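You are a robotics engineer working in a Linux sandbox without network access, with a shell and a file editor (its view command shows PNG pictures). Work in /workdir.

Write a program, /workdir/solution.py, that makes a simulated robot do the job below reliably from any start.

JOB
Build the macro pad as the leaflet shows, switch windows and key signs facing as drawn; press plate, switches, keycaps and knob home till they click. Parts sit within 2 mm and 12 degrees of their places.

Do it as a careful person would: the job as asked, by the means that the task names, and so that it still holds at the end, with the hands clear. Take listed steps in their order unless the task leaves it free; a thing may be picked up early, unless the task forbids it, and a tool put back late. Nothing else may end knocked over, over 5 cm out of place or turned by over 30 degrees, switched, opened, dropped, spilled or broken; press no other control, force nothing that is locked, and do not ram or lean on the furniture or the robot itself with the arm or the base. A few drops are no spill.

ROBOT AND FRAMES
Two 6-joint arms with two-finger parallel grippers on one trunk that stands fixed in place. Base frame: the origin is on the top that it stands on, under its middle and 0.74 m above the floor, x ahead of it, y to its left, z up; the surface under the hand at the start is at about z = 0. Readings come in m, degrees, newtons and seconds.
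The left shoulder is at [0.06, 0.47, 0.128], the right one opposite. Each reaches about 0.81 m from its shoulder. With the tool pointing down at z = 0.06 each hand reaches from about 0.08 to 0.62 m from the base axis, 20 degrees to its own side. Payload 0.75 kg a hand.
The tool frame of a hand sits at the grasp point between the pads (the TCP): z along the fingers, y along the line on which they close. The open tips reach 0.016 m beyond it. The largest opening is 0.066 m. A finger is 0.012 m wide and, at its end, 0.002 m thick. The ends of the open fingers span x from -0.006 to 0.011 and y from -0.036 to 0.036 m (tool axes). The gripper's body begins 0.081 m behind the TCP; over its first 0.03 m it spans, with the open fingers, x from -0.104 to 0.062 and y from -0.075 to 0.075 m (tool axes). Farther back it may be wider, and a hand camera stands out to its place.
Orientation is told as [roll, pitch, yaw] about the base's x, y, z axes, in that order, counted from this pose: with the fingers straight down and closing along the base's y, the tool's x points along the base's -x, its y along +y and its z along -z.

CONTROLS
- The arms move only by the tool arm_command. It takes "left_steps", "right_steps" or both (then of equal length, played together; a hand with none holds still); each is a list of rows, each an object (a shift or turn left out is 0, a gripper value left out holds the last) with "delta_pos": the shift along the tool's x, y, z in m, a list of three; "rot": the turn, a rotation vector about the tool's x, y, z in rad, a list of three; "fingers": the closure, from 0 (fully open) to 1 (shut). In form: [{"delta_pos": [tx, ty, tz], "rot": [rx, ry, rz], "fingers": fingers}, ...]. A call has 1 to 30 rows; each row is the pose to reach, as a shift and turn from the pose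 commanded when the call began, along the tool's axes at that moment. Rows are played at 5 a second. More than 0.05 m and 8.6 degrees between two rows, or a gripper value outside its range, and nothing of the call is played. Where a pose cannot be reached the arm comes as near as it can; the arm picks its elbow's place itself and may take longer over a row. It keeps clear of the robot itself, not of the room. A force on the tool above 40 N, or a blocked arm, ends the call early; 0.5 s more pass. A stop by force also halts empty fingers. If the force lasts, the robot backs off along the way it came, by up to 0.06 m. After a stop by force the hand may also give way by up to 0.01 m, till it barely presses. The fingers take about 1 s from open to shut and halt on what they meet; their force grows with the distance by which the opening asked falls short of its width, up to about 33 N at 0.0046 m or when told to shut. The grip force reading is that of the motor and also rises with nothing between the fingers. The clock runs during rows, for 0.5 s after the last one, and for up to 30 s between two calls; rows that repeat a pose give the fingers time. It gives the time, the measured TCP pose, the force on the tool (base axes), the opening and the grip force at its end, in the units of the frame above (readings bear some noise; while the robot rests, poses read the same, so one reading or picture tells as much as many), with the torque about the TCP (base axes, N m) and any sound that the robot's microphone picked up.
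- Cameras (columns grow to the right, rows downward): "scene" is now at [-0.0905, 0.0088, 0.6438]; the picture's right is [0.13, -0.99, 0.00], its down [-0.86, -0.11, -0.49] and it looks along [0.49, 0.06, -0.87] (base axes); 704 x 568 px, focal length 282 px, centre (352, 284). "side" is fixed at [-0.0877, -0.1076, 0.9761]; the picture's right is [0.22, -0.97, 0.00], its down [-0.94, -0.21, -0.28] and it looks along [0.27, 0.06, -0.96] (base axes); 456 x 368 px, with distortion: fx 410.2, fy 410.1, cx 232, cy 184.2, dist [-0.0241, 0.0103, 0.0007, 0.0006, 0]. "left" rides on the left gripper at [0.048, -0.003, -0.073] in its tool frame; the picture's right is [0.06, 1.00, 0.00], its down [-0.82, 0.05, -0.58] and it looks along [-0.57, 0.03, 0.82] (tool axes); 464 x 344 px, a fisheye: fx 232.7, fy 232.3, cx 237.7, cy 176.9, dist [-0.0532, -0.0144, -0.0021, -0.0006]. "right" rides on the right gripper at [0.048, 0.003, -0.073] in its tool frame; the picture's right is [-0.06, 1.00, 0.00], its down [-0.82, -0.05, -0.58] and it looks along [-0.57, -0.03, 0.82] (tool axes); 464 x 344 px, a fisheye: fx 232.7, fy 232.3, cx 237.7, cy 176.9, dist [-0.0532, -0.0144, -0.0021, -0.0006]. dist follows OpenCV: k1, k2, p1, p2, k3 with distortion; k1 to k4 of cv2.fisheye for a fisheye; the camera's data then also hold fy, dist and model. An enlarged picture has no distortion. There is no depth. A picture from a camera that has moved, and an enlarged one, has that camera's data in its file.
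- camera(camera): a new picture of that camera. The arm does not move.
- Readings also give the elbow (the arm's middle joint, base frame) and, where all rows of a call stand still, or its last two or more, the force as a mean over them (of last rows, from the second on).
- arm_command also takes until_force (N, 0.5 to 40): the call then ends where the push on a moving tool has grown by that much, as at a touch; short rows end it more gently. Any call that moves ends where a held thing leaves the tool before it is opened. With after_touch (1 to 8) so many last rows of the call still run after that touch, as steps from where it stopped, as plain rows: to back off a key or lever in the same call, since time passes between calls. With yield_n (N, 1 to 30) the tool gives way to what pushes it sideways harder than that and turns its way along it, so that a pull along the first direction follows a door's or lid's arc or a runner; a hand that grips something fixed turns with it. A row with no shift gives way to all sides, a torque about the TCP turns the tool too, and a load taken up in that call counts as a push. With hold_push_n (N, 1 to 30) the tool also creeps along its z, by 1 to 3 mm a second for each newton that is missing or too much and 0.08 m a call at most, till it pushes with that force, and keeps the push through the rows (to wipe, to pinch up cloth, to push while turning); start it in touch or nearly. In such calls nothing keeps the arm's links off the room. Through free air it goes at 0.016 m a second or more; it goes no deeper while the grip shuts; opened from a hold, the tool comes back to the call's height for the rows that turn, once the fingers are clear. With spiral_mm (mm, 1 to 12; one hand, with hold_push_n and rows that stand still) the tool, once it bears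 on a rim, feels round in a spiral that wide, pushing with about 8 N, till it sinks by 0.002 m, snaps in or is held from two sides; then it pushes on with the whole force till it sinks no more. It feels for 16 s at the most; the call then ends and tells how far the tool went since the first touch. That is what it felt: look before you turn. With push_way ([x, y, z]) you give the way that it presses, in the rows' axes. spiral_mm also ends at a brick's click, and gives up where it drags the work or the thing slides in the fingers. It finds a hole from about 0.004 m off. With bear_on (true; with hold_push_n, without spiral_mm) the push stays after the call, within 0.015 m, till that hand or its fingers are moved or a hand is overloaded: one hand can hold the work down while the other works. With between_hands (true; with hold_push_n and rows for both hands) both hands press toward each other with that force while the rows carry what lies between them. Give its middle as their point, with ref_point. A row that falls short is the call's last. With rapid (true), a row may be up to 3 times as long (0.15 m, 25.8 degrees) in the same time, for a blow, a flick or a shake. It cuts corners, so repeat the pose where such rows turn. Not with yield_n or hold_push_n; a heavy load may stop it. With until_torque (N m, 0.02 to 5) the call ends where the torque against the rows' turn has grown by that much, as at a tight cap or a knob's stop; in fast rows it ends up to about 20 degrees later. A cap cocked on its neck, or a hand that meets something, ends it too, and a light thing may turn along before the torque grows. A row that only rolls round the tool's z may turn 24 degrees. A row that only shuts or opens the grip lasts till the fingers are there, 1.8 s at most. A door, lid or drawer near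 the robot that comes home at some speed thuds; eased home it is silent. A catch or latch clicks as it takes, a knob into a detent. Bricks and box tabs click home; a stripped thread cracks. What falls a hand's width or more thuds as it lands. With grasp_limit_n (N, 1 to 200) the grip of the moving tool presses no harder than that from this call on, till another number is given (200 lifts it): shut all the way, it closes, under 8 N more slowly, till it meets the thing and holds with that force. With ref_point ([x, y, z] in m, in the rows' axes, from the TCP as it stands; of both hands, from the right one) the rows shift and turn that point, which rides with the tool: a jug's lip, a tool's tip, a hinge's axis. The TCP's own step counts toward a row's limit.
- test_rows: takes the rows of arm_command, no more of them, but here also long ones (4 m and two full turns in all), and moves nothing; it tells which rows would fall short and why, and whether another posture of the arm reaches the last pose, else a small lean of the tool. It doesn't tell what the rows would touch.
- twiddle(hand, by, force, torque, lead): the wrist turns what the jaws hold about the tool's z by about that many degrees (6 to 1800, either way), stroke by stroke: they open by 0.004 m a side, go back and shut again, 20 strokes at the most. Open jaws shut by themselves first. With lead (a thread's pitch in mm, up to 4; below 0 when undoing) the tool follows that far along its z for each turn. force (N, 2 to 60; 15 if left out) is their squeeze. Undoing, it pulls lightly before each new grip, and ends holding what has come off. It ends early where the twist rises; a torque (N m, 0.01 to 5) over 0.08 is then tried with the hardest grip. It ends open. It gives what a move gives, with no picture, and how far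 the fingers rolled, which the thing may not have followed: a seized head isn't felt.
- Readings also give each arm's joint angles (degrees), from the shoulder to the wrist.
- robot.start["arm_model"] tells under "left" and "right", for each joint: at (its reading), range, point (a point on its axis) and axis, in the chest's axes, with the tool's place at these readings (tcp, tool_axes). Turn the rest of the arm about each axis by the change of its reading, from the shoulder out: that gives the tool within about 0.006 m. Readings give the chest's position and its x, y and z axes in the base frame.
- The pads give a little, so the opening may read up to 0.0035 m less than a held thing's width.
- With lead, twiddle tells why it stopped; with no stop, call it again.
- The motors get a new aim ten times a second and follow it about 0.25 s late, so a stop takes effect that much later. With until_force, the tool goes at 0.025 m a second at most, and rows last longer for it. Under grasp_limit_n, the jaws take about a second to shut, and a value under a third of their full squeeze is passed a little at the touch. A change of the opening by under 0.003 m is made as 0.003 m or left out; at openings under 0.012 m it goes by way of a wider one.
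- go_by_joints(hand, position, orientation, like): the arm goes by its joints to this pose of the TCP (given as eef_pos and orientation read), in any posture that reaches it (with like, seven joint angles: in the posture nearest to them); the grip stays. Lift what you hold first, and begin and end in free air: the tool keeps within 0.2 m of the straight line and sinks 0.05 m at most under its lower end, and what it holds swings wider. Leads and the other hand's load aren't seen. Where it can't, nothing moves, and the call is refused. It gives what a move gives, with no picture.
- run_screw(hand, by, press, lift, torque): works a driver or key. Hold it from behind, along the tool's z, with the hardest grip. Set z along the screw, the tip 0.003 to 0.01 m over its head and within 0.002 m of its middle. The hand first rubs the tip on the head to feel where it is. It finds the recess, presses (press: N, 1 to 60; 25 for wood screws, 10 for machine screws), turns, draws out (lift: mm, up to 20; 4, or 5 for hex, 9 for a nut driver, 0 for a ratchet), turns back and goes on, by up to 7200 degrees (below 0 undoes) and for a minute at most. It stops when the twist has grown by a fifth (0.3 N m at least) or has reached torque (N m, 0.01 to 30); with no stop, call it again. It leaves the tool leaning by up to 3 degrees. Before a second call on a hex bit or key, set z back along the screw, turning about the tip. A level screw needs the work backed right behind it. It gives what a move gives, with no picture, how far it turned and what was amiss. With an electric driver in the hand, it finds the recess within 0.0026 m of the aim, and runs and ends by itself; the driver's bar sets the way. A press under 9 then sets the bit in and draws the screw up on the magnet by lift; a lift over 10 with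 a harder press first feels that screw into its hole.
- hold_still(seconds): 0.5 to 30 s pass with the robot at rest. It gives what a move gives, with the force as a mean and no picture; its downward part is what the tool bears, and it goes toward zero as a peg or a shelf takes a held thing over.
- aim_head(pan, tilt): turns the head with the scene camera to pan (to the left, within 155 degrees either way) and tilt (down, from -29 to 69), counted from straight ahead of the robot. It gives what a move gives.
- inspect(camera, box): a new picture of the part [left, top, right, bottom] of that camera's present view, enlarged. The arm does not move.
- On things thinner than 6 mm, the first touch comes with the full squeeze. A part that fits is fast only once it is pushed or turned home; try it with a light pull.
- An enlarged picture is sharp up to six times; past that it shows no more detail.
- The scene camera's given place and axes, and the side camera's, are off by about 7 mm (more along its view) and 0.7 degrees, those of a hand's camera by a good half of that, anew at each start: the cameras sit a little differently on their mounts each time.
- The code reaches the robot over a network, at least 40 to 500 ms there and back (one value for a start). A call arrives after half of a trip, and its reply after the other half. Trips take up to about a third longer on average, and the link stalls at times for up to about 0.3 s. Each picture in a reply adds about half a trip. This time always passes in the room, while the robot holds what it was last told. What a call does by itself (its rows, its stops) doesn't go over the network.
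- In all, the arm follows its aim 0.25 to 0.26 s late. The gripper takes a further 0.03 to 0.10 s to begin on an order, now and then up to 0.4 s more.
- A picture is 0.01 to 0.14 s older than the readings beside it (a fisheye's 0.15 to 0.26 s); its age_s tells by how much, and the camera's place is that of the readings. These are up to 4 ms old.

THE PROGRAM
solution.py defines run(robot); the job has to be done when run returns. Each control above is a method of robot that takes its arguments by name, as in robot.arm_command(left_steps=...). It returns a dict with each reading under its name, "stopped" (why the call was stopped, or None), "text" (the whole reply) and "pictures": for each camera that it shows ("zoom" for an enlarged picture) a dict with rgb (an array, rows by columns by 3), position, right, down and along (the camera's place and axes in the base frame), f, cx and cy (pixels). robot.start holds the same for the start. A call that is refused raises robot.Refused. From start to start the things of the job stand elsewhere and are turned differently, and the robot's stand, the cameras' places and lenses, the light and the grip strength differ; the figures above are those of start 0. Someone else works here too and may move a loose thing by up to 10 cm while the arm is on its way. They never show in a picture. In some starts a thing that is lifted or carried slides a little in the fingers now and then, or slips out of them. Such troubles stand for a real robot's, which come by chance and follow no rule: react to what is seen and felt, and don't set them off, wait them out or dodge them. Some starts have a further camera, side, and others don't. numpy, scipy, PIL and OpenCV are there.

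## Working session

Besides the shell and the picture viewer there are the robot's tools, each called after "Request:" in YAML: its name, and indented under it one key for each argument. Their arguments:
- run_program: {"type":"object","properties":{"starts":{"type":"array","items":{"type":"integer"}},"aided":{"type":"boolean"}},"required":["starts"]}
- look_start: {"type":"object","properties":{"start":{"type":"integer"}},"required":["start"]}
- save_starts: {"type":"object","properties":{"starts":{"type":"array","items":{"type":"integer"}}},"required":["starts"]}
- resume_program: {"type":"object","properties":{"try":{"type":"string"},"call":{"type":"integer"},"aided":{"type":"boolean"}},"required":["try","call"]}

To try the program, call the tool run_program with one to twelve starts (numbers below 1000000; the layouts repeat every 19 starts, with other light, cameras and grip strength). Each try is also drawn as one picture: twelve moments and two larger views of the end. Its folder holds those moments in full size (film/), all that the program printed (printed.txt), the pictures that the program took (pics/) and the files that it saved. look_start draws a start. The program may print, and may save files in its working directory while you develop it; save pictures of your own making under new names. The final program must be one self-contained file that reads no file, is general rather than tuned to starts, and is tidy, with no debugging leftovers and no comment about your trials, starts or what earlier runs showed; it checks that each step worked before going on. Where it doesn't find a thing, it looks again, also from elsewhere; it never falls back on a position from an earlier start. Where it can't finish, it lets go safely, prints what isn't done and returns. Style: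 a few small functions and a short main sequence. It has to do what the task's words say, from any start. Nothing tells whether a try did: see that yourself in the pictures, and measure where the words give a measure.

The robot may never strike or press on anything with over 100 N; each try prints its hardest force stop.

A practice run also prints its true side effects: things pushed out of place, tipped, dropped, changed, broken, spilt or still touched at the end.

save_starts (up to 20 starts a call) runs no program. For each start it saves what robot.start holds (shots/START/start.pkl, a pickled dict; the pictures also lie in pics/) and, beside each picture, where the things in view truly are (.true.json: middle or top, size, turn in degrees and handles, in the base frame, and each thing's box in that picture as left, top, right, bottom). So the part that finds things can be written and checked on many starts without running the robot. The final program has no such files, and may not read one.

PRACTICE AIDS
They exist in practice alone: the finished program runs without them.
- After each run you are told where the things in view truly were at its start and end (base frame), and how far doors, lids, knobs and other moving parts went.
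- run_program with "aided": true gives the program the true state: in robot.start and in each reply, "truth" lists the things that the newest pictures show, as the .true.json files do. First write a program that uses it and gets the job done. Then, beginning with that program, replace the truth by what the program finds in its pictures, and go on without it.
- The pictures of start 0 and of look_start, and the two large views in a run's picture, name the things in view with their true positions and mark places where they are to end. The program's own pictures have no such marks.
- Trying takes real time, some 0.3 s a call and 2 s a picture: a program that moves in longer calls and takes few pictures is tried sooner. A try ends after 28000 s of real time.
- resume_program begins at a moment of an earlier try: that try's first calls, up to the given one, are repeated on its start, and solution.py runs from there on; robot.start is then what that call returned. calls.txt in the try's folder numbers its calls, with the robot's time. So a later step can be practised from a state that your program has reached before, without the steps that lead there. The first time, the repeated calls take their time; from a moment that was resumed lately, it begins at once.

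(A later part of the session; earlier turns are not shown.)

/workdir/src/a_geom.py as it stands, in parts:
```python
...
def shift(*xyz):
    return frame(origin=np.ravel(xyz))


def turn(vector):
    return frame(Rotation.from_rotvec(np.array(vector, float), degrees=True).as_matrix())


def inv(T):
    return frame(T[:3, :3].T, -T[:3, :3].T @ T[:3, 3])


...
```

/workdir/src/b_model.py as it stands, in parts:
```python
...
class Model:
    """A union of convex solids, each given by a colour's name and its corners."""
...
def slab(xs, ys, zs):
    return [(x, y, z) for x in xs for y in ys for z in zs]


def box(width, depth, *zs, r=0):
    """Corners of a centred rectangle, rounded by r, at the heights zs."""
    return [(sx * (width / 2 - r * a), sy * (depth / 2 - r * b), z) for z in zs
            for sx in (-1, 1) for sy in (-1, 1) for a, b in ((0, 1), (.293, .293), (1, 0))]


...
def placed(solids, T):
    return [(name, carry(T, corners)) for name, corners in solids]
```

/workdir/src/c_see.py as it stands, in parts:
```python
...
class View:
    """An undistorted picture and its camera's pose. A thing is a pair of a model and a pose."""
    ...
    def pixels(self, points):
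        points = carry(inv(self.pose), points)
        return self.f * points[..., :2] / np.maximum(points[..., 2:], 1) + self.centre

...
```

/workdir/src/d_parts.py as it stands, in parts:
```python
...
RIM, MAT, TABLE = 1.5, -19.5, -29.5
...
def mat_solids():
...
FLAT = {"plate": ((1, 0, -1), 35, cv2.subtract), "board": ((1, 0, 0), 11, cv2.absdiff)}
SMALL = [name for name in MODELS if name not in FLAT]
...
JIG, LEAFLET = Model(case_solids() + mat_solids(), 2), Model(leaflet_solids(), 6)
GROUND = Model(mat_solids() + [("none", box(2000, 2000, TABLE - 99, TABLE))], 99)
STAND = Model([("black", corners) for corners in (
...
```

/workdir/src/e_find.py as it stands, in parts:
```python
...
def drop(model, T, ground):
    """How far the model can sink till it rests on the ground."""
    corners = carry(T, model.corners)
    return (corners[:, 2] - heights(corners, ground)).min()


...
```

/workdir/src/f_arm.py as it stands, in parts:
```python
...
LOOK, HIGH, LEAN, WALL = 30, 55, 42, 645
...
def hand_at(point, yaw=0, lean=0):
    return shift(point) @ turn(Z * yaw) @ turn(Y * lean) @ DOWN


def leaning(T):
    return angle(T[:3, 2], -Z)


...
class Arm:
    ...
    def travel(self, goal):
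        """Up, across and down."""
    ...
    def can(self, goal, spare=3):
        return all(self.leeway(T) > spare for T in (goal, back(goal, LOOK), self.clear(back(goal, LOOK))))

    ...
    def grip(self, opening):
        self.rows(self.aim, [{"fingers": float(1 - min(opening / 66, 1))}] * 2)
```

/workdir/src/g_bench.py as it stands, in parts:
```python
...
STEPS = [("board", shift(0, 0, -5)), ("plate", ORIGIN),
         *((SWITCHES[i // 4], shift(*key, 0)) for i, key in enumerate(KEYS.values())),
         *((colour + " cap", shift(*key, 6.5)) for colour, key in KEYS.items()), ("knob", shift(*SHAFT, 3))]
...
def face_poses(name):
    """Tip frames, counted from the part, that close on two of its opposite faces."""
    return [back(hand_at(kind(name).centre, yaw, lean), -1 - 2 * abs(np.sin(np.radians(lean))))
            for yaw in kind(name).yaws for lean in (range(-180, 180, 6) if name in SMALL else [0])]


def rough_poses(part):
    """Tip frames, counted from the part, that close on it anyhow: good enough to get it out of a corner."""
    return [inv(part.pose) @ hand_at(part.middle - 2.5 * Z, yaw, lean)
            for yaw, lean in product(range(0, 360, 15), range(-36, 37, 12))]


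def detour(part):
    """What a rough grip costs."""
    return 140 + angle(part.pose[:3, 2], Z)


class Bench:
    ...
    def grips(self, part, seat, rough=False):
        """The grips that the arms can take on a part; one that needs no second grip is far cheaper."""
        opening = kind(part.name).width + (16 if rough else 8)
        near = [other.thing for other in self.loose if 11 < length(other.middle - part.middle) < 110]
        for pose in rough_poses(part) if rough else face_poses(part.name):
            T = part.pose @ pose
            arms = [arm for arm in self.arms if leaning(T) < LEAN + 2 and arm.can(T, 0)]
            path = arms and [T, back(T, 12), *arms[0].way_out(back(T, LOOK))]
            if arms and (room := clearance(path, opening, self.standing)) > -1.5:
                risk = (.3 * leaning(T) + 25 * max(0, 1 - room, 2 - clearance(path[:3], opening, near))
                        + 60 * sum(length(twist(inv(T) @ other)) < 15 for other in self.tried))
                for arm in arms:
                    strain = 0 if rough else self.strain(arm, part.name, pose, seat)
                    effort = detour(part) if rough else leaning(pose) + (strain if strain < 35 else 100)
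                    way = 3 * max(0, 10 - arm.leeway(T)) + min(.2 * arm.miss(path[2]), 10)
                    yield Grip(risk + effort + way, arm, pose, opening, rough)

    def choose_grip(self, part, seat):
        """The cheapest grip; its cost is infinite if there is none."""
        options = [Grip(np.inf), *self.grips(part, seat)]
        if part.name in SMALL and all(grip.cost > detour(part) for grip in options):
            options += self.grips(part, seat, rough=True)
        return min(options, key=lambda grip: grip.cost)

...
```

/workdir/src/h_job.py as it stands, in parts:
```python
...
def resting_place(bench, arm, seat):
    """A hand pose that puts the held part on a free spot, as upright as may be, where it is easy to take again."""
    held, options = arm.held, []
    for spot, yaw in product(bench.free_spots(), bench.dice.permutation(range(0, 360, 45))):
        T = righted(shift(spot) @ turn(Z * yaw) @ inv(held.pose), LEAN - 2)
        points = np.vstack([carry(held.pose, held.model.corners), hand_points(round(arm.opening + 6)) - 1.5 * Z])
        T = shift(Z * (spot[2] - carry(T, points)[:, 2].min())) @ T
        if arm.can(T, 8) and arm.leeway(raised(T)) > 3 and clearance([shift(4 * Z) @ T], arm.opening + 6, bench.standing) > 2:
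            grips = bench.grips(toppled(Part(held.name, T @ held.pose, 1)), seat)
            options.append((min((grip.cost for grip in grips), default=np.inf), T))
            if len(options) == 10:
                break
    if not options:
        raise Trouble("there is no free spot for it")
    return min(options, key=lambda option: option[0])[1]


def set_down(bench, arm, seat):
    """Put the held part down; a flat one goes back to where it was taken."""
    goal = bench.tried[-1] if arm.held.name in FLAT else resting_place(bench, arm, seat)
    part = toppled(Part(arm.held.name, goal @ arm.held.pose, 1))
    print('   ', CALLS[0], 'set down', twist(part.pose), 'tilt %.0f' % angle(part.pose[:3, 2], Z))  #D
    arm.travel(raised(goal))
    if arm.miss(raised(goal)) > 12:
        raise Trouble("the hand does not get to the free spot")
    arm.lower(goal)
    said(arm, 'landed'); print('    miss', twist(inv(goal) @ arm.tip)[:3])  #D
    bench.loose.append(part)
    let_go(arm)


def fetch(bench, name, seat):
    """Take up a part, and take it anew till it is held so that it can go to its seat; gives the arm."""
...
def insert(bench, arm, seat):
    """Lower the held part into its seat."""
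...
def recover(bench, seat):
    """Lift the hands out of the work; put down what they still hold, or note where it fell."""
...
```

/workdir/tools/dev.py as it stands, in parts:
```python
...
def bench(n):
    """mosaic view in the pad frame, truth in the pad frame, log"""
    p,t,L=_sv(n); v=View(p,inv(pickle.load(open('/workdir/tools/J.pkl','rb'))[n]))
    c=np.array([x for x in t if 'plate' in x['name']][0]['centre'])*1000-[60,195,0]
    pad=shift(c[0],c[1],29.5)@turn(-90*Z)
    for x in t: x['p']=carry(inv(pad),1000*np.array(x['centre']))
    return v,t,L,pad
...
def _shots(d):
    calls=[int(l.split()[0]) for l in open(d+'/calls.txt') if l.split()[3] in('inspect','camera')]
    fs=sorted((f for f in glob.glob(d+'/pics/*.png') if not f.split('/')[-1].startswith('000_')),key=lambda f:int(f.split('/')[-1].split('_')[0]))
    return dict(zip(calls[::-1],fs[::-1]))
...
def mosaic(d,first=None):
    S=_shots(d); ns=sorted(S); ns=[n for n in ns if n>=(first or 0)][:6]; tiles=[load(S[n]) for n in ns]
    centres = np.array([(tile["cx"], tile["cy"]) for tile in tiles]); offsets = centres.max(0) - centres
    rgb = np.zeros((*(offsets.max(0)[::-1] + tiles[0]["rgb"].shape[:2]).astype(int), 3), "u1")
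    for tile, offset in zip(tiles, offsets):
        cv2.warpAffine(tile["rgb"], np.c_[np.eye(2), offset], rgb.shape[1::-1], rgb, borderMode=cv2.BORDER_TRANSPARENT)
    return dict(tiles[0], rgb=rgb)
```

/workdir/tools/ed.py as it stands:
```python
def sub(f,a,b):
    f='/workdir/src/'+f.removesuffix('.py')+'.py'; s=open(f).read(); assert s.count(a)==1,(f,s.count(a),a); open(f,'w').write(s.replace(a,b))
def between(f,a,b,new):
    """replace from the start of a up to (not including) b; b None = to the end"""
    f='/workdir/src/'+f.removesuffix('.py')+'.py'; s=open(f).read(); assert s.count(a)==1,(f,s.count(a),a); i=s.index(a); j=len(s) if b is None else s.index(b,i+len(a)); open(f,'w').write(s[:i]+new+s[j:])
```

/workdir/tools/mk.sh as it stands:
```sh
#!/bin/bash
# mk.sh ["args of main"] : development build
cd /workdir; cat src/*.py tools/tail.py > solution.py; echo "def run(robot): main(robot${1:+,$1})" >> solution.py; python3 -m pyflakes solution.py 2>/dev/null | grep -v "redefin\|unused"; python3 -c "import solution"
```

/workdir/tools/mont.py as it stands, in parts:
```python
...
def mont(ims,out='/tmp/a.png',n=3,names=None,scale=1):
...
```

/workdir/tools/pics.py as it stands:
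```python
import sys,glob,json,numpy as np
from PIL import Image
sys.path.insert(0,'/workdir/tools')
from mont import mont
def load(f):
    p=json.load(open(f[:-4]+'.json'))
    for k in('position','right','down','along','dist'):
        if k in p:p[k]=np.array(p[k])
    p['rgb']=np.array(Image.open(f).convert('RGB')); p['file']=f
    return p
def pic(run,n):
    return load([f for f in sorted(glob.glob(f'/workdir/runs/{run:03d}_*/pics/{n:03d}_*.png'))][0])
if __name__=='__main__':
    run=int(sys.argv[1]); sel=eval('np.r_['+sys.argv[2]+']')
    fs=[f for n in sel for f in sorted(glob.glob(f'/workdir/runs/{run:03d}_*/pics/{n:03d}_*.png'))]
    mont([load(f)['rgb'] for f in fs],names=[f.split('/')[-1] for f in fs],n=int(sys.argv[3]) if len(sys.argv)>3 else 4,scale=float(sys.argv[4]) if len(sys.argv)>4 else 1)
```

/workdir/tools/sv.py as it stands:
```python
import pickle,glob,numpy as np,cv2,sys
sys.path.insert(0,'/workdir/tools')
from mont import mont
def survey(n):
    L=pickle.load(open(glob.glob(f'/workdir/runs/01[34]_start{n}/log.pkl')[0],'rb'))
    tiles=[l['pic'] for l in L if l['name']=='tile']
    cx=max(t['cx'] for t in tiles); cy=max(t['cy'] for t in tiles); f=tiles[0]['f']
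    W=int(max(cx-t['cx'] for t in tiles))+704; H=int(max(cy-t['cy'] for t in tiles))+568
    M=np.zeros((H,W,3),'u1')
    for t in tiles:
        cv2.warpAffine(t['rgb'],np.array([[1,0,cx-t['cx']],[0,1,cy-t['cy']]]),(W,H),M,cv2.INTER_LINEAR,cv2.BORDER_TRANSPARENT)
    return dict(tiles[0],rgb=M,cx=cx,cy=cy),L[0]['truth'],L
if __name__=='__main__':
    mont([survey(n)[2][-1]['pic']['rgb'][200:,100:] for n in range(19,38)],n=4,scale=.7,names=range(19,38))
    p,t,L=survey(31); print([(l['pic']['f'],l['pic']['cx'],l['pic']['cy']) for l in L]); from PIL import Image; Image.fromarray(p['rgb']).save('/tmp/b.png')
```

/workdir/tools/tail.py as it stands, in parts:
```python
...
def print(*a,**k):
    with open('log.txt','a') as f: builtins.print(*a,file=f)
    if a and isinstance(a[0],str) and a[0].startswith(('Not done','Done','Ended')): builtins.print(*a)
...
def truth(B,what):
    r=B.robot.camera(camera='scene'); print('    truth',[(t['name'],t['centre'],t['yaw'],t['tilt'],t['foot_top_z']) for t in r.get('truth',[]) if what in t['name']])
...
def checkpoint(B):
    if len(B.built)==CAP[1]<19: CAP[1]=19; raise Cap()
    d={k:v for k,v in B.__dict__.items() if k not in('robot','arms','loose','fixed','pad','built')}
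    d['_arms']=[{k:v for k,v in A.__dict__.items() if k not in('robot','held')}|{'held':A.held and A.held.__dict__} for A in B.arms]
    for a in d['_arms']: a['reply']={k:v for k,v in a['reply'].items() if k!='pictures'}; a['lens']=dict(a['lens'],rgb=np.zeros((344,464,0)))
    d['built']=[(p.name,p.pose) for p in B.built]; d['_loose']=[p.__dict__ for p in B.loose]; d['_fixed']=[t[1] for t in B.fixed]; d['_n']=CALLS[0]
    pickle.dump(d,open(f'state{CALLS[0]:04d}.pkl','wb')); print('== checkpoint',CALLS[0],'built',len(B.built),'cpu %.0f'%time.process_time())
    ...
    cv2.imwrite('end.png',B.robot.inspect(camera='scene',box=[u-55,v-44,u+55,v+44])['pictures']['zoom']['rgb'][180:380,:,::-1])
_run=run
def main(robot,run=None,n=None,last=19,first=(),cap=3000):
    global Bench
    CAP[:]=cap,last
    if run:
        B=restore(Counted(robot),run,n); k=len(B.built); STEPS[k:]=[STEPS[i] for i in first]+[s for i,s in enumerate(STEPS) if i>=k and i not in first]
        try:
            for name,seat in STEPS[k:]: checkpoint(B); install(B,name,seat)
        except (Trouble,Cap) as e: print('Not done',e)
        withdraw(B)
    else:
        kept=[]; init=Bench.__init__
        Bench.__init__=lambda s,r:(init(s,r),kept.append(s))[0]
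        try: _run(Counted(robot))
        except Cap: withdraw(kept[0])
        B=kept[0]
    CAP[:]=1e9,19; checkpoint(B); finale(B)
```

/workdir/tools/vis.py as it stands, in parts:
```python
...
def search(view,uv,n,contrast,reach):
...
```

```bash
cd /workdir; python3 tools/sum.py 38 14 | cut -c1-170; grep unsettled runs/038*/log.txt
```

```text
47 ['Done 19 calls 1566 cpu 452'] {'survey': 3, 'scan': 34, 'spiral': 9, 'set': 9}
      1:it is not seen in the fingers@117
      1:STOP@118 the held thing left the tool
      1:stopped (left hand): the held thing left the tool; the comma@117
      2:it is not where it was seen@221
      11:it is too far off for this hand to press@973
      13:STOP@1101 the force on the tool passed its limit at 43 N (th
      13:it has not clicked@1101
      16:STOP@1286 the held thing left the tool
      16:heard: thud@1286
      16:stopped (right hand): the held thing left the tool; the comm@1284
      18:it is not where it was seen@1502
      ... 11
again board 1 [0.63 0.63 0.63 0.63 0.63]
again cap 10 [0.65 0.66 0.78 0.88 0.9 ]
again knob 2 [0.27 0.28 0.38 0.49 0.5 ]
again plate 2 [0.79 0.79 0.8  0.8  0.8 ]
again switch 16 [0.03 0.34 0.77 0.96 0.97]
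again white 1 [0.78 0.78 0.78 0.78 0.78]
click cap {'press14': 1, 'press21': 4, 'push': 1, 'spiral': 1}
click knob {'press28': 1}
click plate {'press21': 1}
click switch {'press14': 2, 'push': 3, 'spiral': 2, 'touch': 1}
click white {'press21': 1}
held board 2 [0.75 0.76 0.82 0.87 0.88]
held cap 18 [0.65 0.66 0.78 0.85 0.87]
held knob 2 [0.61 0.61 0.62 0.63 0.63]
held plate 3 [0.26 0.32 0.89 0.89 0.89]
held switch 23 [0.63 0.7  0.77 0.89 0.89]
held white 2 [0.59 0.59 0.62 0.66 0.66]
off board 1 [1.6 1.6 1.6 1.6 1.6]
off cap 9 [0.4  0.44 0.6  1.06 1.1 ]
off knob 1 [1.6 1.6 1.6 1.6 1.6]
off plate 1 [0.6 0.6 0.6 0.6 0.6]
off switch 8 [0.4 0.4 0.5 0.7 0.7]
off white 1 [1.1 1.1 1.1 1.1 1.1]
pad board 2 [0.72 0.73 0.78 0.84 0.85]
pad cap 17 [0.71 0.71 0.79 0.82 0.84]
pad knob 2 [0.82 0.82 0.83 0.84 0.84]
pad plate 2 [0.72 0.72 0.76 0.8  0.8 ]
pad switch 16 [0.73 0.73 0.76 0.79 0.8 ]
pad white 2 [0.77 0.77 0.78 0.79 0.79]
seated board 1 [0.78 0.78 0.78 0.78 0.78]
seated cap 9 [0.73 0.73 0.83 0.9  0.9 ]
seated knob 1 [0.74 0.74 0.74 0.74 0.74]
seated plate 1 [0.86 0.86 0.86 0.86 0.86]
seated switch 8 [0.7  0.7  0.78 0.9  0.91]
seated white 1 [0.74 0.74 0.74 0.74 0.74]
settle 62 [ 1.    1.    1.    7.95 11.  ]
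```

```bash
cd /workdir; ls runs | tail -3; sed -n '/=== step 1 plate/,/=== step 2/p' runs/038_start47/log.txt | cut -c1-170 | grep -v "survey\|settled [123] "; sed -n '/=== step 16/,/=== step 17/p' runs/038_start47/log.txt | cut -c1-170 | grep -v "survey\|settled [123] " | head -40
```

```text
036_start41
037_start41
038_start47
=== step 1 plate attempt 0 call 96
    102 left scan [-194.   59.   -9.] plate 0.73 [-194.   60.   -9.] t2;
    102 grip 8 left  lean 2 in part 0
    107 again [-0.34 -0.19 -1.73 -1.71 -1.31 -0.35] 0.80 t0
    107 grip 0 left  lean 0 in part 0
    miss [ 1.02 -0.27  0.24] [ 1.1 -0.7  1.6]
    117 held [-5.04  1.32 -5.79 13.36 -3.03  1.1 ] 0.26 w 0.0
plate: it is not seen in the fingers
=== step 1 plate attempt 1 call 117
   STOP 118 go_by_joints stopped (left hand): the held thing left the tool
plate: stopped (left hand): the held thing left the tool; the commanded pose is now the measured one
=== step 1 plate attempt 2 call 118
    126 left scan [-196.   61.  -14.] plate 0.66 [-197.   59.  -11.] t5;
    126 grip 9 left  lean 5 in part 0
    131 again [ 0.36 -0.17 -0.09 -4.76 -0.96 -0.14] 0.79 t1
    131 grip 1 left  lean 1 in part 0
    miss [ 0.24 -0.78 -0.44] [1.3 0.3 1.8]
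    141 held [ 0.35 -0.02  0.09 -0.65 -0.17 -0.06] 0.89 w 49.0
    148 pad [-1.44 -0.18  0.04 -0.24] 0.72
    152 held [-0.02 -0.08 -0.42 -0.4   0.21  0.02] 0.89 w 49.0
    155 reach tip [ 0.61 -0.1  -2.26] F [ 1.7 -2.   2.2] w 49.0 t 255 stopped in row 5 (left hand): F; the commanded pos
    part off [ 1.1  -0.25  1.56 -0.04 -0.04 -0.02]
    156 push tip [ 0.23 -0.31 -2.96] F [ 2.5 -3.9 15. ] w 49.0 t 257 
    part off [ 0.64 -0.5   0.86  0.6  -1.23  0.1 ]
    161 pad [ 0.14 -0.58  0.55  0.3 ] 0.80
    161 seated [ 0.33 -0.    0.29  0.42  0.01 -0.01] off 0.6 0.86 clicks 0
    166 touch tip [-8.16 10.53  1.06] F [ 0.9 -0.9  3.5] w 0.0 t 268 stopped in row 3 (left hand): F; the commanded pos
    167 press 14 tip [-8.71 10.46  0.35] F [ 3.2 -3.6 15.9] w 0.0 t 271 
   HEARD 168 heard: snap
    168 press 21 tip [-8.45 10.45 -0.14] F [ 2.4 -4.3 25.1] w 0.0 t 273 
== checkpoint 169 built 2 cpu 108
=== step 2 red switch attempt 0 call 169
=== step 16 orange cap attempt 0 call 1262
    1268 right scan [ 188. -220.  -24.] orange cap 0.97 [ 187. -221.  -24.] t1;
    1268 grip 37 right  lean 12 in part 12
    1276 again [-0.57  0.06 -0.32 -0.1  -0.89 -0.03] 0.83 t1
    1276 grip 9 right  lean 7 in part 6
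    miss [ 1.19 -0.65 -0.22] [-0.2  1.4  2. ]
    1284 held [ 1.1   0.32  1.1  -0.07 -0.71  0.2 ] 0.79 w 16.4
   STOP 1286 go_by_joints stopped (right hand): the held thing left the tool
   HEARD 1286 heard: thud
orange cap: stopped (right hand): the held thing left the tool; the commanded pose is now the measured one
=== step 16 orange cap attempt 1 call 1286
    1297 left scan [ 111. -151.  -24.]
    1313 left scan [ -33. -133.  -24.] orange cap 0.84 [ -32. -133.  -24.] t178;
    1313 grip 259 left  lean 40 in part 138
    1319 again [ 0.19 -1.72  0.59  2.11 -1.28 -0.08] 0.70 t179
    1319 grip 256 left  lean 37 in part 144
    miss [ 0.14  0.27 -0.1 ] [-1.   2.8  1.9]
    1327 held [-0.16 -0.06 -0.36 -0.08 -0.03 -0.03] 0.77 w 16.8
    1327 set down [ -2.52  80.01 -10.14  78.13  77.87  63.06] tilt 102
    1333 landed tip [  1.76  82.03 -12.18] F [-0.3 -1.1  1.6] w 16.8 t 1838 stopped in row 4 (left hand): F; the commanded pos
    miss [ 0.4  -2.03 -0.16]
    1344 left scan [  3.  80. -11.] orange cap 0.79 [  2.  84. -11.] t106;
    1344 grip 188 right  lean 40 in part 66
    1354 again [-0.31  1.68  0.28  2.91  0.76  2.81] 0.65 t109
    1354 grip 179 right  lean 43 in part 66
      settled 8 [-0.9   0.   -1.81  0.11 -0.14 -0.01]
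    miss [-1.28  1.13 -0.66] [-3.5 -3.1  1.9]
    1376 held [ 0.42 -0.06 -0.86  0.08  1.7  -0.76] 0.82 w 16.8
    1376 set down [ 39.95  81.93 -16.    -0.    -0.   180.  ] tilt 0
    1384 landed tip [ 39.19  82.99 -11.86] F [0.8 2.5 2.3] w 16.4 t 1904 stopped in row 4 (right hand): F; the commanded po
    miss [ 3.22 -1.12 -1.15]
    1396 left scan [ 40.  82. -11.] orange cap 0.95 [ 41.  79. -14.] t1; knob 0.58 [ 82.  92. -12.] t0;
    1396 grip 3 left  lean 1 in part 0
    1404 again [ 0.19 -0.9   0.71 -1.14 -1.32  0.12] 0.85 t1
    1404 grip 1 left  lean 1 in part 0
    miss [0.32 0.06 0.8 ] [ 1.7 -2.3  1.3]
    1412 held [-0.07 -0.35  1.96 -0.01 -0.86 -0.14] 0.66 w 16.8
    1419 held [-1.05  0.78 -3.04  1.64  0.33 -1.96] 0.65 w 16.8
    1421 pad [1.48 0.17 0.45 0.09] 0.73
    1426 reach tip [61.62 -9.66  8.1 ] F [0.6 0.  2.9] w 16.4 t 1953 stopped in row 3 (left hand): F; the commanded pos
```

View /workdir/runs/038_start47/end.png

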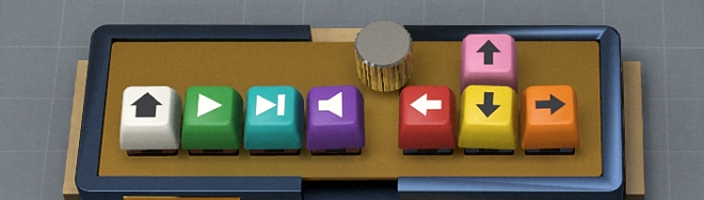

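```bash
cd /workdir; python3 - <<'E'
import glob,re
for f in sorted(glob.glob('runs/0[23][0-9]*/log.txt')):
    L=open(f).read().split('\n'); T={int(l.split()[0]):float(l.split()[1]) for l in open(f[:-7]+'calls.txt') if l[0].isdigit()}
    pick=None
    for i,l in enumerate(L):
        if l.startswith('=== step'): name=l.split('attempt')[0][9:]
        if l.startswith('    miss') and l.count('[')==2:
            m=[x for x in L[i+1:i+3] if re.match(r'\s+(STOP )?\d+ ',x)]
            pick=int(re.search(r'\d+',m[0])[0]) if m else None
        if 'STOP' in l and 'left the tool' in l:
            n=int(l.split()[1]); print(f[5:16],name,'calls after',n-pick if pick else None,'s after %.0f'%(T.get(n,0)-T.get(pick,0)) if pick else '')
E
sed -n '/=== step 1 plate/,/=== step 2/p' runs/034_start54/log.txt | cut -c1-150 | grep -v "survey\|settled [123] " | sed -n 8,30p
```

```text
030_start22 0 board  calls after 1 s after 1
031_start19 1 plate  calls after 2 s after 6
031_start21 1 plate  calls after 10 s after 17
031_start22 1 plate  calls after 10 s after 16
031_start25 1 plate  calls after 10 s after 17
031_start25 5 red switch  calls after 3 s after 4
031_start28 1 plate  calls after 10 s after 16
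031_start29 1 plate  calls after 10 s after 17
031_start29 1 plate  calls after 17 s after 24
031_start31 1 plate  calls after 10 s after 17
031_start32 1 plate  calls after 1 s after 4
031_start32 1 plate  calls after 10 s after 17
031_start32 9 blue switch  calls after 1 s after 2
031_start33 1 plate  calls after 9 s after 16
034_start48 10 white cap  calls after 5 s after 8
034_start48 15 yellow cap  calls after 1 s after 2
034_start53 4 red switch  calls after 1 s after 4
034_start53 16 orange cap  calls after 3 s after 10
034_start53 17 pink cap  calls after 2 s after 4
034_start54 1 plate  calls after 24 s after 32
038_start47 1 plate  calls after 1 s after 3
038_start47 16 orange cap  calls after 2 s after 3
    165 pad [-1.22 -0.4   0.03 -0.05] 0.67
    168 held [ 0.05  0.07 -0.12 -0.03  0.18 -0.01] 0.86 w 49.0
   STOP 183 go_by_joints stopped (left hand): the held thing left the tool
plate: stopped (left hand): the held thing left the tool; the commanded pose is now the measured one
=== step 1 plate attempt 1 call 183
    188 pad [-0.01  0.32 -0.38  0.02] 0.75
    188 seated [-0.07 -0.04  0.51  0.66 -0.15  0.08] off 1.0 0.89 clicks 0
    195 touch tip [-7.11 11.45  0.96] F [ 2.6 -4.   3.2] w 0.0 t 340 stopped in row 3 (left hand): F; the commanded pos
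    196 press 14 tip [-8.18 11.08  0.79] F [ 2.  -6.2 15.8] w 0.0 t 342 
   HEARD 197 heard: snap
    197 press 21 tip [-7.81 11.21  0.11] F [ 2.1 -7.  24.5] w 0.0 t 345 
== checkpoint 198 built 2 cpu 122
=== step 2 red switch attempt 0 call 198
```

```bash
cd /workdir; cat > /tmp/st3.py <<'E'
exec(open('tools/dev.py').read())
ims=[]
for d in ('runs/038_start47','runs/034_start42','runs/034_start52'):
    S=pickle.load(open(sorted(glob.glob(d+'/state*'))[0],'rb')); sh=_shots(d); ns=sorted(sh)
    k=[n for n in ns if n>200 and all(n+i in sh for i in range(6))][0]
    p=mosaic(d,k); v=View(p,S['head'])
    uv=np.stack(np.meshgrid(np.arange(-300,-80,.5),np.arange(130,-90,-.5),[MAT+6.5]),-1)[:,:,0]
    im=cv2.remap(p['rgb'],v.pixels(uv).astype('f4'),None,cv2.INTER_CUBIC)
    for x in range(-300,-80,20): cv2.line(im,(2*(x+300),0),(2*(x+300),8),(255,0,0)); cv2.putText(im,str(-x),(2*(x+300),20),0,.35,(255,0,0))
    for y in range(120,-90,-20): cv2.line(im,(0,2*(130-y)),(8,2*(130-y)),(255,0,0)); cv2.putText(im,str(y),(10,2*(130-y)+3),0,.35,(255,0,0))
    ims.append(im)
mont(ims,n=3,scale=1)
E
python3 /tmp/st3.py
```

```text
(no output)
```

View /tmp/a.png

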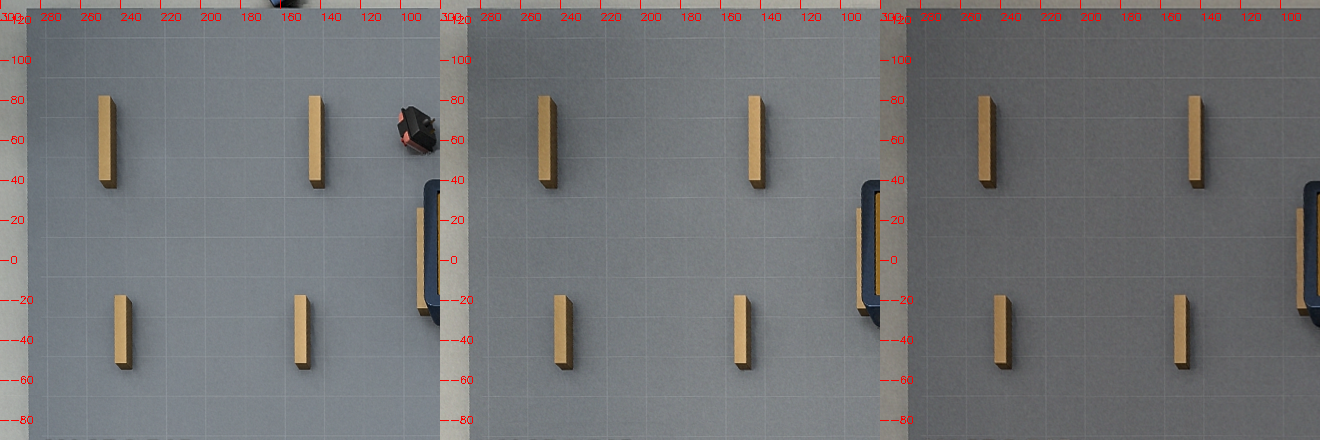

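```bash
cd /workdir; cat > /tmp/e5.py <<'E'
import sys; sys.path.insert(0,'tools')
from ed import *
sub('d_parts','''GROUND = Model(mat_solids() + [("none", box(2000, 2000, TABLE - 99, TABLE))], 99)''',
'''PLATE_REST = shift(-195, 60, MAT + 8.5)
GROUND = Model(mat_solids() + [("none", box(2000, 2000, TABLE - 99, TABLE))]
               + placed([("wood", slab((x - 3, x + 3), (-20.5, 20.5), (-8.5, -1.8))) for x in (-52.5, 52.5)], PLATE_REST), 99)''')
between('g_bench','''    return [inv(part.pose) @ hand_at(part.middle''','''def detour''','''    if part.name == "plate":
        return [shift(x, 0, z) @ pose for x, z, pose in product(range(-60, 61, 20), (0, 1.2), face_poses("plate"))]
    return [inv(part.pose) @ hand_at(part.middle - 2.5 * Z, yaw, lean)
            for yaw, lean in product(range(0, 360, 15), range(-36, 37, 12)) if part.name in SMALL]


''')
sub('g_bench','''            arms = [arm for arm in self.arms if leaning(T) < LEAN + 2 and arm.can(T, 0)]
''','''            arms = [arm for arm in self.arms if leaning(T) < LEAN + 2 and arm.can(T, 0)
                    and (part.name != "plate" or arm.can(PLATE_REST @ pose))]
''')
sub('g_bench','if part.name in SMALL and all(grip.cost','if all(grip.cost')
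sub('h_job','''    held, options = arm.held, []
''','''    held, options = arm.held, []
    if held.name in FLAT:
        return PLATE_REST @ inv(held.pose) if held.name == "plate" else bench.tried[-1]
''')
sub('h_job','''    """Put the held part down; a flat one goes back to where it was taken."""
    goal = bench.tried[-1] if arm.held.name in FLAT else resting_place(bench, arm, seat)
''','''    """Put the held part down, to take it anew."""
    goal = resting_place(bench, arm, seat)
''')
sub('h_job','''    """A hand pose that puts the held part on a free spot, as upright as may be, where it is easy to take again."""
''','''    """A hand pose that puts a flat part back, and a small one on a free spot, as upright as may be."""
''')
E
python3 /tmp/e5.py; python3 - <<'E'
s=open('/workdir/tools/tail.py').read()
s=s.replace("_run=run\n","""def drops(B,places):
    name,seat=STEPS[len(B.built)]
    for x,y,h,yaw in places:
        for attempt in range(5):
            print('=== step',len(B.built),name,'attempt',attempt,'call',CALLS[0])
            try:
                recover(B,seat); arm=fetch(B,name,seat); arm.travel(shift(x,y,h)@turn(Z*yaw)@inv(arm.held.pose))
                print('>>> DROP',x,y,h,yaw,CALLS[0]); arm.grip(66); B.robot.hold_still(seconds=1); truth(B,name); B.tried=[]; break
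            except Trouble as e: print(f'{name}: {e}')
_run=run
""").replace("first=(),cap=3000)","first=(),cap=3000,drop=())").replace("            for name,seat in STEPS[k:]:","            drops(B,drop)\n            for name,seat in STEPS[k:]:")
open('/workdir/tools/tail.py','w').write(s)
E
tools/mk.sh "run='038_start47',n=96,last=2,cap=900,drop=[(-130,40,58,0),(-70,20,58,0),(-25,8,58,0),(0,62,42,0),(0,-62,42,0)]"
```

```text
(no output)
```

Request:
resume_program:
  try: "038_start47"
  call: 96
  aided: true

```text
start 47: the program ran to its end; ended at 488 s after 214 calls; force stops 0; side effects: none; picture: runs/039_start47/film.png
truly, at the start (base frame, m): green circuit board middle [0.205, -0.003, 0.021], turned -94.0 degrees; brass switch plate middle [0.35, 0.245, 0.018], turned -90.0 degrees; red pad switch middle [0.456, -0.071, 0.007], turned 84.0 degrees; red pad switch middle [0.328, -0.071, 0.018], turned 85.0 degrees; red pad switch middle [0.437, 0.0, 0.009], turned 175.0 degrees; red pad switch middle [0.418, -0.227, 0.019], turned -10.0 degrees; blue pad switch middle [0.432, 0.213, 0.009], turned 122.0 degrees; blue pad switch middle [0.344, -0.03, 0.019], turned 147.0 degrees; blue pad switch middle [0.415, 0.054, 0.019], turned 72.0 degrees; blue pad switch middle [0.306, -0.061, 0.019], turned -173.0 degrees; white pad keycap middle [0.138, -0.077, 0.006], turned 79.0 degrees; green pad keycap middle [0.232, -0.12, 0.016], turned 36.0 degrees; teal pad keycap middle [0.237, -0.21, 0.016], turned 0.0 degrees; purple pad keycap middle [0.261, -0.081, 0.016], turned -177.0 degrees; red pad keycap middle [0.249, -0.251, 0.01], turned -177.0 degrees; yellow pad keycap middle [0.191, -0.103, 0.016], turned 147.0 degrees
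truly, at the end (base frame, m): green circuit board middle [0.29, 0.05, 0.033], turned -90.0 degrees; brass switch plate middle [0.29, 0.05, 0.028], turned -90.0 degrees; red pad switch middle [0.456, -0.071, 0.007], turned 84.0 degrees; red pad switch middle [0.328, -0.071, 0.018], turned 85.0 degrees; red pad switch middle [0.437, 0.0, 0.009], turned 175.0 degrees; red pad switch middle [0.418, -0.227, 0.019], turned -10.0 degrees; blue pad switch middle [0.432, 0.213, 0.009], turned 122.0 degrees; blue pad switch middle [0.342, -0.034, 0.018], turned 147.0 degrees; blue pad switch middle [0.415, 0.054, 0.019], turned 72.0 degrees; blue pad switch middle [0.306, -0.061, 0.019], turned -173.0 degrees; white pad keycap middle [0.138, -0.077, 0.006], turned 79.0 degrees; green pad keycap middle [0.232, -0.12, 0.016], turned 36.0 degrees; teal pad keycap middle [0.237, -0.21, 0.016], turned 0.0 degrees; purple pad keycap middle [0.261, -0.081, 0.016], turned -177.0 degrees; red pad keycap middle [0.249, -0.251, 0.01], turned -177.0 degrees; yellow pad keycap middle [0.191, -0.103, 0.016], turned 147.0 degrees
Not done 
Ended 2 calls 308 cpu 108
```

```bash
cd /workdir; cut -c1-170 runs/039_start47/log.txt | grep -v "survey\|part off\|settled [123] " | head -120
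```

```text
=== step 1 plate attempt 0 call 96
    102 left scan [-194.   59.   -9.] plate 0.71 [-194.   60.  -10.] t3;
    102 grip 8 left  lean 3 in part 0
    107 again [-0.31  0.32 -1.36 -2.51 -0.89 -0.29] 0.84 t0
    107 grip 0 left  lean 0 in part 0
    miss [ 0.41 -0.11  0.16] [ 1.  -0.5  1.6]
    115 held [-2.31  1.55 -5.36 13.74 -5.78  1.84] 0.26 w 0.0
plate: it is not seen in the fingers
=== step 1 plate attempt 1 call 115
   STOP 116 go_by_joints stopped (left hand): the held thing left the tool
plate: stopped (left hand): the held thing left the tool; the commanded pose is now the measured one
=== step 1 plate attempt 2 call 116
    124 left scan [-195.   61.  -14.] plate 0.67 [-197.   60.  -11.] t2;
    124 grip 8 left  lean 2 in part 0
    129 again [ 0.54 -0.36  0.08 -1.79 -0.08 -0.  ] 0.81 t1
    129 grip 0 left  lean 1 in part 0
    miss [ 1.19  0.38 -0.32] [ 0.2 -1.1  1.5]
    137 held [ 0.55  0.13  0.09 -0.62 -0.2  -0.1 ] 0.90 w 49.0
>>> DROP -130 40 58 0 140
    truth [('brass switch plate', [0.331, 0.18, 0.023], -89.0, 9, [0.01, 0.037])]
=== step 1 plate attempt 0 call 143
    149 left scan [-130.   42.  -14.] plate 0.74 [-132.   41.   -5.] t9;
    149 grip 10 left  lean 9 in part 0
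    154 again [ 1.24 -0.06 -0.85 -0.94  0.13 -0.09] 0.86 t9
    154 grip 3 left  lean 9 in part 0
    miss [-0.51 -0.24  0.12] [ 1.  -1.1  1.6]
    162 held [ 0.71  0.19  0.73  0.27 -0.32 -0.13] 0.89 w 49.0
>>> DROP -70 20 58 0 165
    truth [('brass switch plate', [0.315, 0.12, 0.033], -88.0, 8, [0.021, 0.045])]
=== step 1 plate attempt 0 call 168
    174 left scan [-70.  23.  -5.] plate 0.61 [-69.  25.   2.] t14;
    174 grip 57 left  lean 14 in part 0
    179 again [  0.27   0.08   2.32 -10.73  -0.08   0.03] 0.83 t9
    179 grip 4 left  lean 9 in part 0
    miss [-0.33  0.14 -0.19] [ 1.1 -1.4  1.8]
    187 held [-0.17  0.05  0.57 -0.84 -0.07 -0.2 ] 0.87 w 49.0
>>> DROP -25 8 58 0 190
    truth [('brass switch plate', [0.305, 0.078, 0.039], -87.0, 8, [0.027, 0.052])]
=== step 1 plate attempt 0 call 193
    199 left scan [-25.   9.   1.] plate 0.65 [-29.  14.  11.] t12;
    199 grip 13 left  lean 12 in part 0
    204 again [ 1.98 -0.51 -0.84 -6.21  1.36  0.48] 0.85 t9
    204 grip 3 left  lean 9 in part 0
    miss [ 0.01 -0.96  0.35] [-0.5  0.7  1.2]
    212 held [-0.04  0.39  1.24 -0.25 -0.   -0.42] 0.87 w 49.0
>>> DROP 0 62 42 0 215
    truth [('brass switch plate', [0.353, 0.049, 0.019], -90.0, 6, [0.01, 0.027])]
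=== step 1 plate attempt 0 call 218
    225 left scan [  1.  63. -14.] plate 0.63 [ 1. 62. -9.] t9;
    225 grip 66 left  lean 9 in part 0
    230 again [ 1.26 -0.48 -0.17 -5.4   0.96  0.22] 0.78 t6
    230 grip 36 left  lean 6 in part 0
      settled 6 [-0.63 -0.19 -1.04  0.01 -0.3  -0.08]
    miss [-0.31  0.97 -1.57] [-0.2  1.8 15.5]
    251 held [ 0.58  0.23  1.07  0.43 -0.36  0.43] 0.79 w 49.0
>>> DROP 0 -62 42 0 254
    truth [('brass switch plate', [0.228, 0.051, 0.019], -89.0, 10, [0.01, 0.028])]
== checkpoint 257 built 1 cpu 92
=== step 1 plate attempt 0 call 257
    264 left scan [ -0. -60. -14.] plate 0.73 [ -4. -62.  -8.] t10;
    264 grip 13 left  lean 10 in part 0
    269 again [ 2.82 -0.4  -0.96  0.45 -0.94  0.05] 0.86 t10
    269 grip 4 left  lean 10 in part 0
    miss [ 0.44 -0.29  1.26] [0.4 0.4 1.4]
    277 held [-0.06  0.09  0.84 -0.03 -0.1  -0.  ] 0.86 w 49.0
    284 pad [ 0.43 -0.66 -0.11  0.28] 0.71
    288 held [-0.09 -0.03 -0.66 -1.38 -0.04  0.17] 0.83 w 49.0
    291 reach tip [-1.64 -0.1  -3.02] F [-1.1  3.  -2.4] w 49.0 t 465 stopped in row 5 (left hand): F; the commanded pos
    292 push tip [-0.9   0.11 -4.15] F [ 1.7 -3.8 14. ] w 49.0 t 467 
    297 pad [-0.19 -0.43 -0.59 -0.05] 0.76
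    297 seated [ 0.02  0.07  1.18  0.6  -0.11 -0.04] off 1.6 0.84 clicks 0
    302 touch tip [-6.64 10.65  1.95] F [-0.5 -0.9  3.7] w 0.0 t 478 stopped in row 3 (left hand): F; the commanded pos
    303 press 14 tip [-7.45 10.13  1.59] F [ 3.4 -6.2 14.1] w 0.0 t 481 
   HEARD 304 heard: snap
    304 press 21 tip [-7.18 10.28  0.95] F [ 3.  -7.2 24. ] w 0.0 t 483 
Not done 
== checkpoint 308 built 2 cpu 108
Ended 2 calls 308 cpu 108
```

```bash
cd /workdir; python3 - <<'E'
s=open('/workdir/tools/tail.py').read()
s=s.replace("            drops(B,drop)\n            for name,seat in STEPS[k:]: checkpoint(B); install","            for name,seat in STEPS[k:]: checkpoint(B); drops(B,drop.get(len(B.built),())); install").replace("drop=())","drop={})")
open('/workdir/tools/tail.py','w').write(s)
E
ls runs/038_start47/state* | head -3; tools/mk.sh "run='038_start47',n=53,last=2,cap=900,drop={0:[(0,-60,45,0),(20,-15,45,20),(6,3,30,4),(50,-30,45,60)],1:[(-45,0,25,0),(0,-80,42,0),(6,2,25,3)]}"
```

```text
runs/038_start47/state0058.pkl
runs/038_start47/state0096.pkl
runs/038_start47/state0169.pkl
```

```bash
cd /workdir; tools/mk.sh "run='038_start47',n=58,last=2,cap=900,drop={0:[(0,-60,45,0),(20,-15,45,20),(6,3,30,4),(50,-30,45,60)],1:[(-45,0,25,0),(0,-80,42,0),(6,2,25,3)]}"
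```

```text
(no output)
```

Request:
resume_program:
  try: "038_start47"
  call: 58
  aided: true

```text
start 47: the program ran to its end; ended at 1720 s after 848 calls; force stops 0; side effects: none; picture: runs/040_start47/film.png
truly, at the start (base frame, m): green circuit board middle [0.205, -0.003, 0.021], turned -94.0 degrees; brass switch plate middle [0.35, 0.245, 0.018], turned -90.0 degrees; red pad switch middle [0.456, -0.071, 0.007], turned 84.0 degrees; red pad switch middle [0.328, -0.071, 0.018], turned 85.0 degrees; red pad switch middle [0.437, 0.0, 0.009], turned 175.0 degrees; red pad switch middle [0.418, -0.227, 0.019], turned -10.0 degrees; blue pad switch middle [0.432, 0.213, 0.009], turned 122.0 degrees; blue pad switch middle [0.344, -0.03, 0.019], turned 147.0 degrees; blue pad switch middle [0.415, 0.054, 0.019], turned 72.0 degrees; blue pad switch middle [0.306, -0.061, 0.019], turned -173.0 degrees; white pad keycap middle [0.138, -0.077, 0.006], turned 79.0 degrees; green pad keycap middle [0.232, -0.12, 0.016], turned 36.0 degrees; teal pad keycap middle [0.237, -0.21, 0.016], turned 0.0 degrees; purple pad keycap middle [0.261, -0.081, 0.016], turned -177.0 degrees; red pad keycap middle [0.249, -0.251, 0.01], turned -177.0 degrees; yellow pad keycap middle [0.191, -0.103, 0.016], turned 147.0 degrees
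truly, at the end (base frame, m): green circuit board middle [0.289, 0.042, 0.037], turned -91.0 degrees; brass switch plate middle [0.35, 0.245, 0.018], turned -90.0 degrees; red pad switch middle [0.456, -0.071, 0.007], turned 84.0 degrees; red pad switch middle [0.328, -0.071, 0.018], turned 85.0 degrees; red pad switch middle [0.437, 0.0, 0.009], turned 175.0 degrees; red pad switch middle [0.418, -0.227, 0.019], turned -10.0 degrees; blue pad switch middle [0.432, 0.213, 0.009], turned 122.0 degrees; blue pad switch middle [0.344, -0.03, 0.019], turned 147.0 degrees; blue pad switch middle [0.415, 0.054, 0.019], turned 72.0 degrees; blue pad switch middle [0.306, -0.061, 0.019], turned -173.0 degrees; white pad keycap middle [0.138, -0.077, 0.006], turned 79.0 degrees; green pad keycap middle [0.232, -0.12, 0.016], turned 36.0 degrees; teal pad keycap middle [0.237, -0.21, 0.016], turned 0.0 degrees; purple pad keycap middle [0.261, -0.081, 0.016], turned -177.0 degrees; red pad keycap middle [0.249, -0.251, 0.01], turned -177.0 degrees; yellow pad keycap middle [0.191, -0.103, 0.016], turned 147.0 degrees
Not done 
Ended 0 calls 904 cpu 818
```

```bash
cd /workdir; cut -c1-150 runs/040_start47/log.txt | grep -v "survey\|part off\|settled [123] \| pad \|reach tip" | head -130
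```

```text
== checkpoint 58 built 0 cpu 1
=== step 0 board attempt 0 call 58
    62 left scan [ 53. -85. -10.] board 0.75 [ 52. -83.  -8.] t1;
    62 grip 8 left  lean 1 in part 0
    67 again [ 0.59 -0.99 -0.31  0.3   0.   -0.03] 0.67 t1
    67 grip 1 left  lean 1 in part 0
    miss [-0.31 -0.16  0.08] [-0.2 -2.   2.6]
    75 held [-0.7  -0.49  0.45 -0.37 -0.15 -0.05] 0.73 w 5.6
>>> DROP 0 -60 45 0 78
    truth [('green circuit board', [0.212, 0.048, 0.021], -75.0, 0, [0.01, 0.032])]
=== step 0 board attempt 0 call 81
    87 left scan [ 10. -50. -14.] board 0.80 [  2. -77.  -8.] t1;
    87 grip 172 left  lean 1 in part 0
    92 again [-0.27 -0.82 -0.3  -0.42 -0.2  -0.1 ] 0.82 t1
    92 grip 164 left  lean 1 in part 0
    miss [-0.6   0.36  0.08] [ 0.4 -2.1  1. ]
    100 held [ 2.93 -1.14 -0.62 -0.05 -4.79  5.9 ] 0.85 w 4.6
>>> DROP 20 -15 45 20 103
    truth [('green circuit board', [0.276, 0.027, 0.041], -70.0, 0, [0.03, 0.052])]
=== step 0 board attempt 0 call 106
    112 left scan [27. -2. -4.]
    130 right scan [230.  89.  -8.]
    138 left scan [ 0.  0. -4.] board 0.75 [ 23. -13.  13.] t1;
    138 grip 8 left  lean 1 in part 0
    143 again [ 0.15 -0.6  -0.57  1.04 -0.28  0.06] 0.79 t1
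    143 grip 1 left  lean 1 in part 0
    miss [-0.22 -0.76  0.43] [ 0.5 -2.6  2.4]
    151 held [-0.17 -0.24 -0.13  0.58  0.76 -0.33] 0.82 w 4.6
>>> DROP 6 3 30 4 154
    truth [('green circuit board', [0.289, 0.042, 0.037], -91.0, 3, [0.022, 0.052])]
=== step 0 board attempt 0 call 157
    164 left scan [16. 15. -5.]
    182 right scan [256.  82.  -8.]
    190 left scan [ 0.  0. -4.]
    194 left scan [-140.    0.  -14.]
    198 left scan [   0. -140.  -24.]
    203 left scan [  0. 140. -24.]
    211 right scan [140.   0. -14.]
    219 left scan [-140. -140.  -24.]
    224 left scan [-140.  140.  -24.]
    232 right scan [ 140. -140.  -24.]
    237 right scan [140. 140. -24.]
    244 left scan [-280.    0.  -14.]
    250 left scan [   0. -280.  -24.]
    258 right scan [280.   0. -14.]
    265 left scan [-280. -140.  -24.]
    270 left scan [-280.  140.  -24.]
    276 left scan [-140. -280.  -24.]
    285 right scan [ 140. -280.  -24.]
    290 right scan [ 280. -140.  -24.]
    295 right scan [280. 140. -24.]
    304 left scan [-280. -280.  -24.]
    312 right scan [ 280. -280.  -24.]
    317 right scan [420.   0. -24.]
    321 right scan [ 420. -140.  -24.]
    326 right scan [420. 140. -24.]
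   REFUSED 330 go_by_joints it found no way there; nothing moved [ 0.09 -0.37  0.1 ] [-5.26 31.51 -3.92]
    332 right scan [ 420. -280.  -24.]
board: it is nowhere within reach
=== step 0 board attempt 1 call 332
    350 right scan [261.  89. -13.]
    357 left scan [ 0.  0. -4.]
    361 left scan [-140.    0.  -14.]
    365 left scan [   0. -140.  -24.]
    370 left scan [  0. 140. -24.]
    377 right scan [140.   0. -14.]
    384 left scan [-140. -140.  -24.]
    389 left scan [-140.  140.  -24.]
    397 right scan [ 140. -140.  -24.]
    402 right scan [140. 140. -24.]
    409 left scan [-280.    0.  -14.]
    415 left scan [   0. -280.  -24.]
    423 right scan [280.   0. -14.]
    432 left scan [-280. -140.  -24.]
    438 left scan [-280.  140.  -24.]
    444 left scan [-140. -280.  -24.]
    453 right scan [ 140. -280.  -24.]
    458 right scan [ 280. -140.  -24.]
    463 right scan [280. 140. -24.]
    472 left scan [-280. -280.  -24.]
    481 right scan [ 280. -280.  -24.]
    486 right scan [420.   0. -24.]
    490 right scan [ 420. -140.  -24.]
    495 right scan [420. 140. -24.]
    501 right scan [ 420. -280.  -24.]
board: it is nowhere within reach
=== step 0 board attempt 2 call 501
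    519 right scan [261.  90. -16.]
    526 left scan [ 0.  0. -4.]
    530 left scan [-140.    0.  -14.]
    534 left scan [   0. -140.  -24.]
    539 left scan [  0. 140. -24.]
    547 right scan [140.   0. -14.]
    555 left scan [-140. -140.  -24.]
    560 left scan [-140.  140.  -24.]
    568 right scan [ 140. -140.  -24.]
    573 right scan [140. 140. -24.]
    580 left scan [-280.    0.  -14.]
    586 left scan [   0. -280.  -24.]
    594 right scan [280.   0. -14.]
    601 left scan [-280. -140.  -24.]
    606 left scan [-280.  140.  -24.]
    612 left scan [-140. -280.  -24.]
    621 right scan [ 140. -280.  -24.]
    626 right scan [ 280. -140.  -24.]
    631 right scan [280. 140. -24.]
    640 left scan [-280. -280.  -24.]
    649 right scan [ 280. -280.  -24.]
    654 right scan [420.   0. -24.]
    658 right scan [ 420. -140.  -24.]
    663 right scan [420. 140. -24.]
    669 right scan [ 420. -280.  -24.]
board: it is nowhere within reach
=== step 0 board attempt 3 call 669
    687 right scan [256.  82.  -8.]
    695 left scan [ 0.  0. -4.]
    699 left scan [-140.    0.  -14.]
    703 left scan [   0. -140.  -24.]
    708 left scan [  0. 140. -24.]
    716 right scan [140.   0. -14.]
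    724 left scan [-140. -140.  -24.]
    729 left scan [-140.  140.  -24.]
    736 right scan [ 140. -140.  -24.]
    741 right scan [140. 140. -24.]
    748 left scan [-280.    0.  -14.]
    754 left scan [   0. -280.  -24.]
    762 right scan [280.   0. -14.]
    771 left scan [-280. -140.  -24.]
    777 left scan [-280.  140.  -24.]
    783 left scan [-140. -280.  -24.]
```

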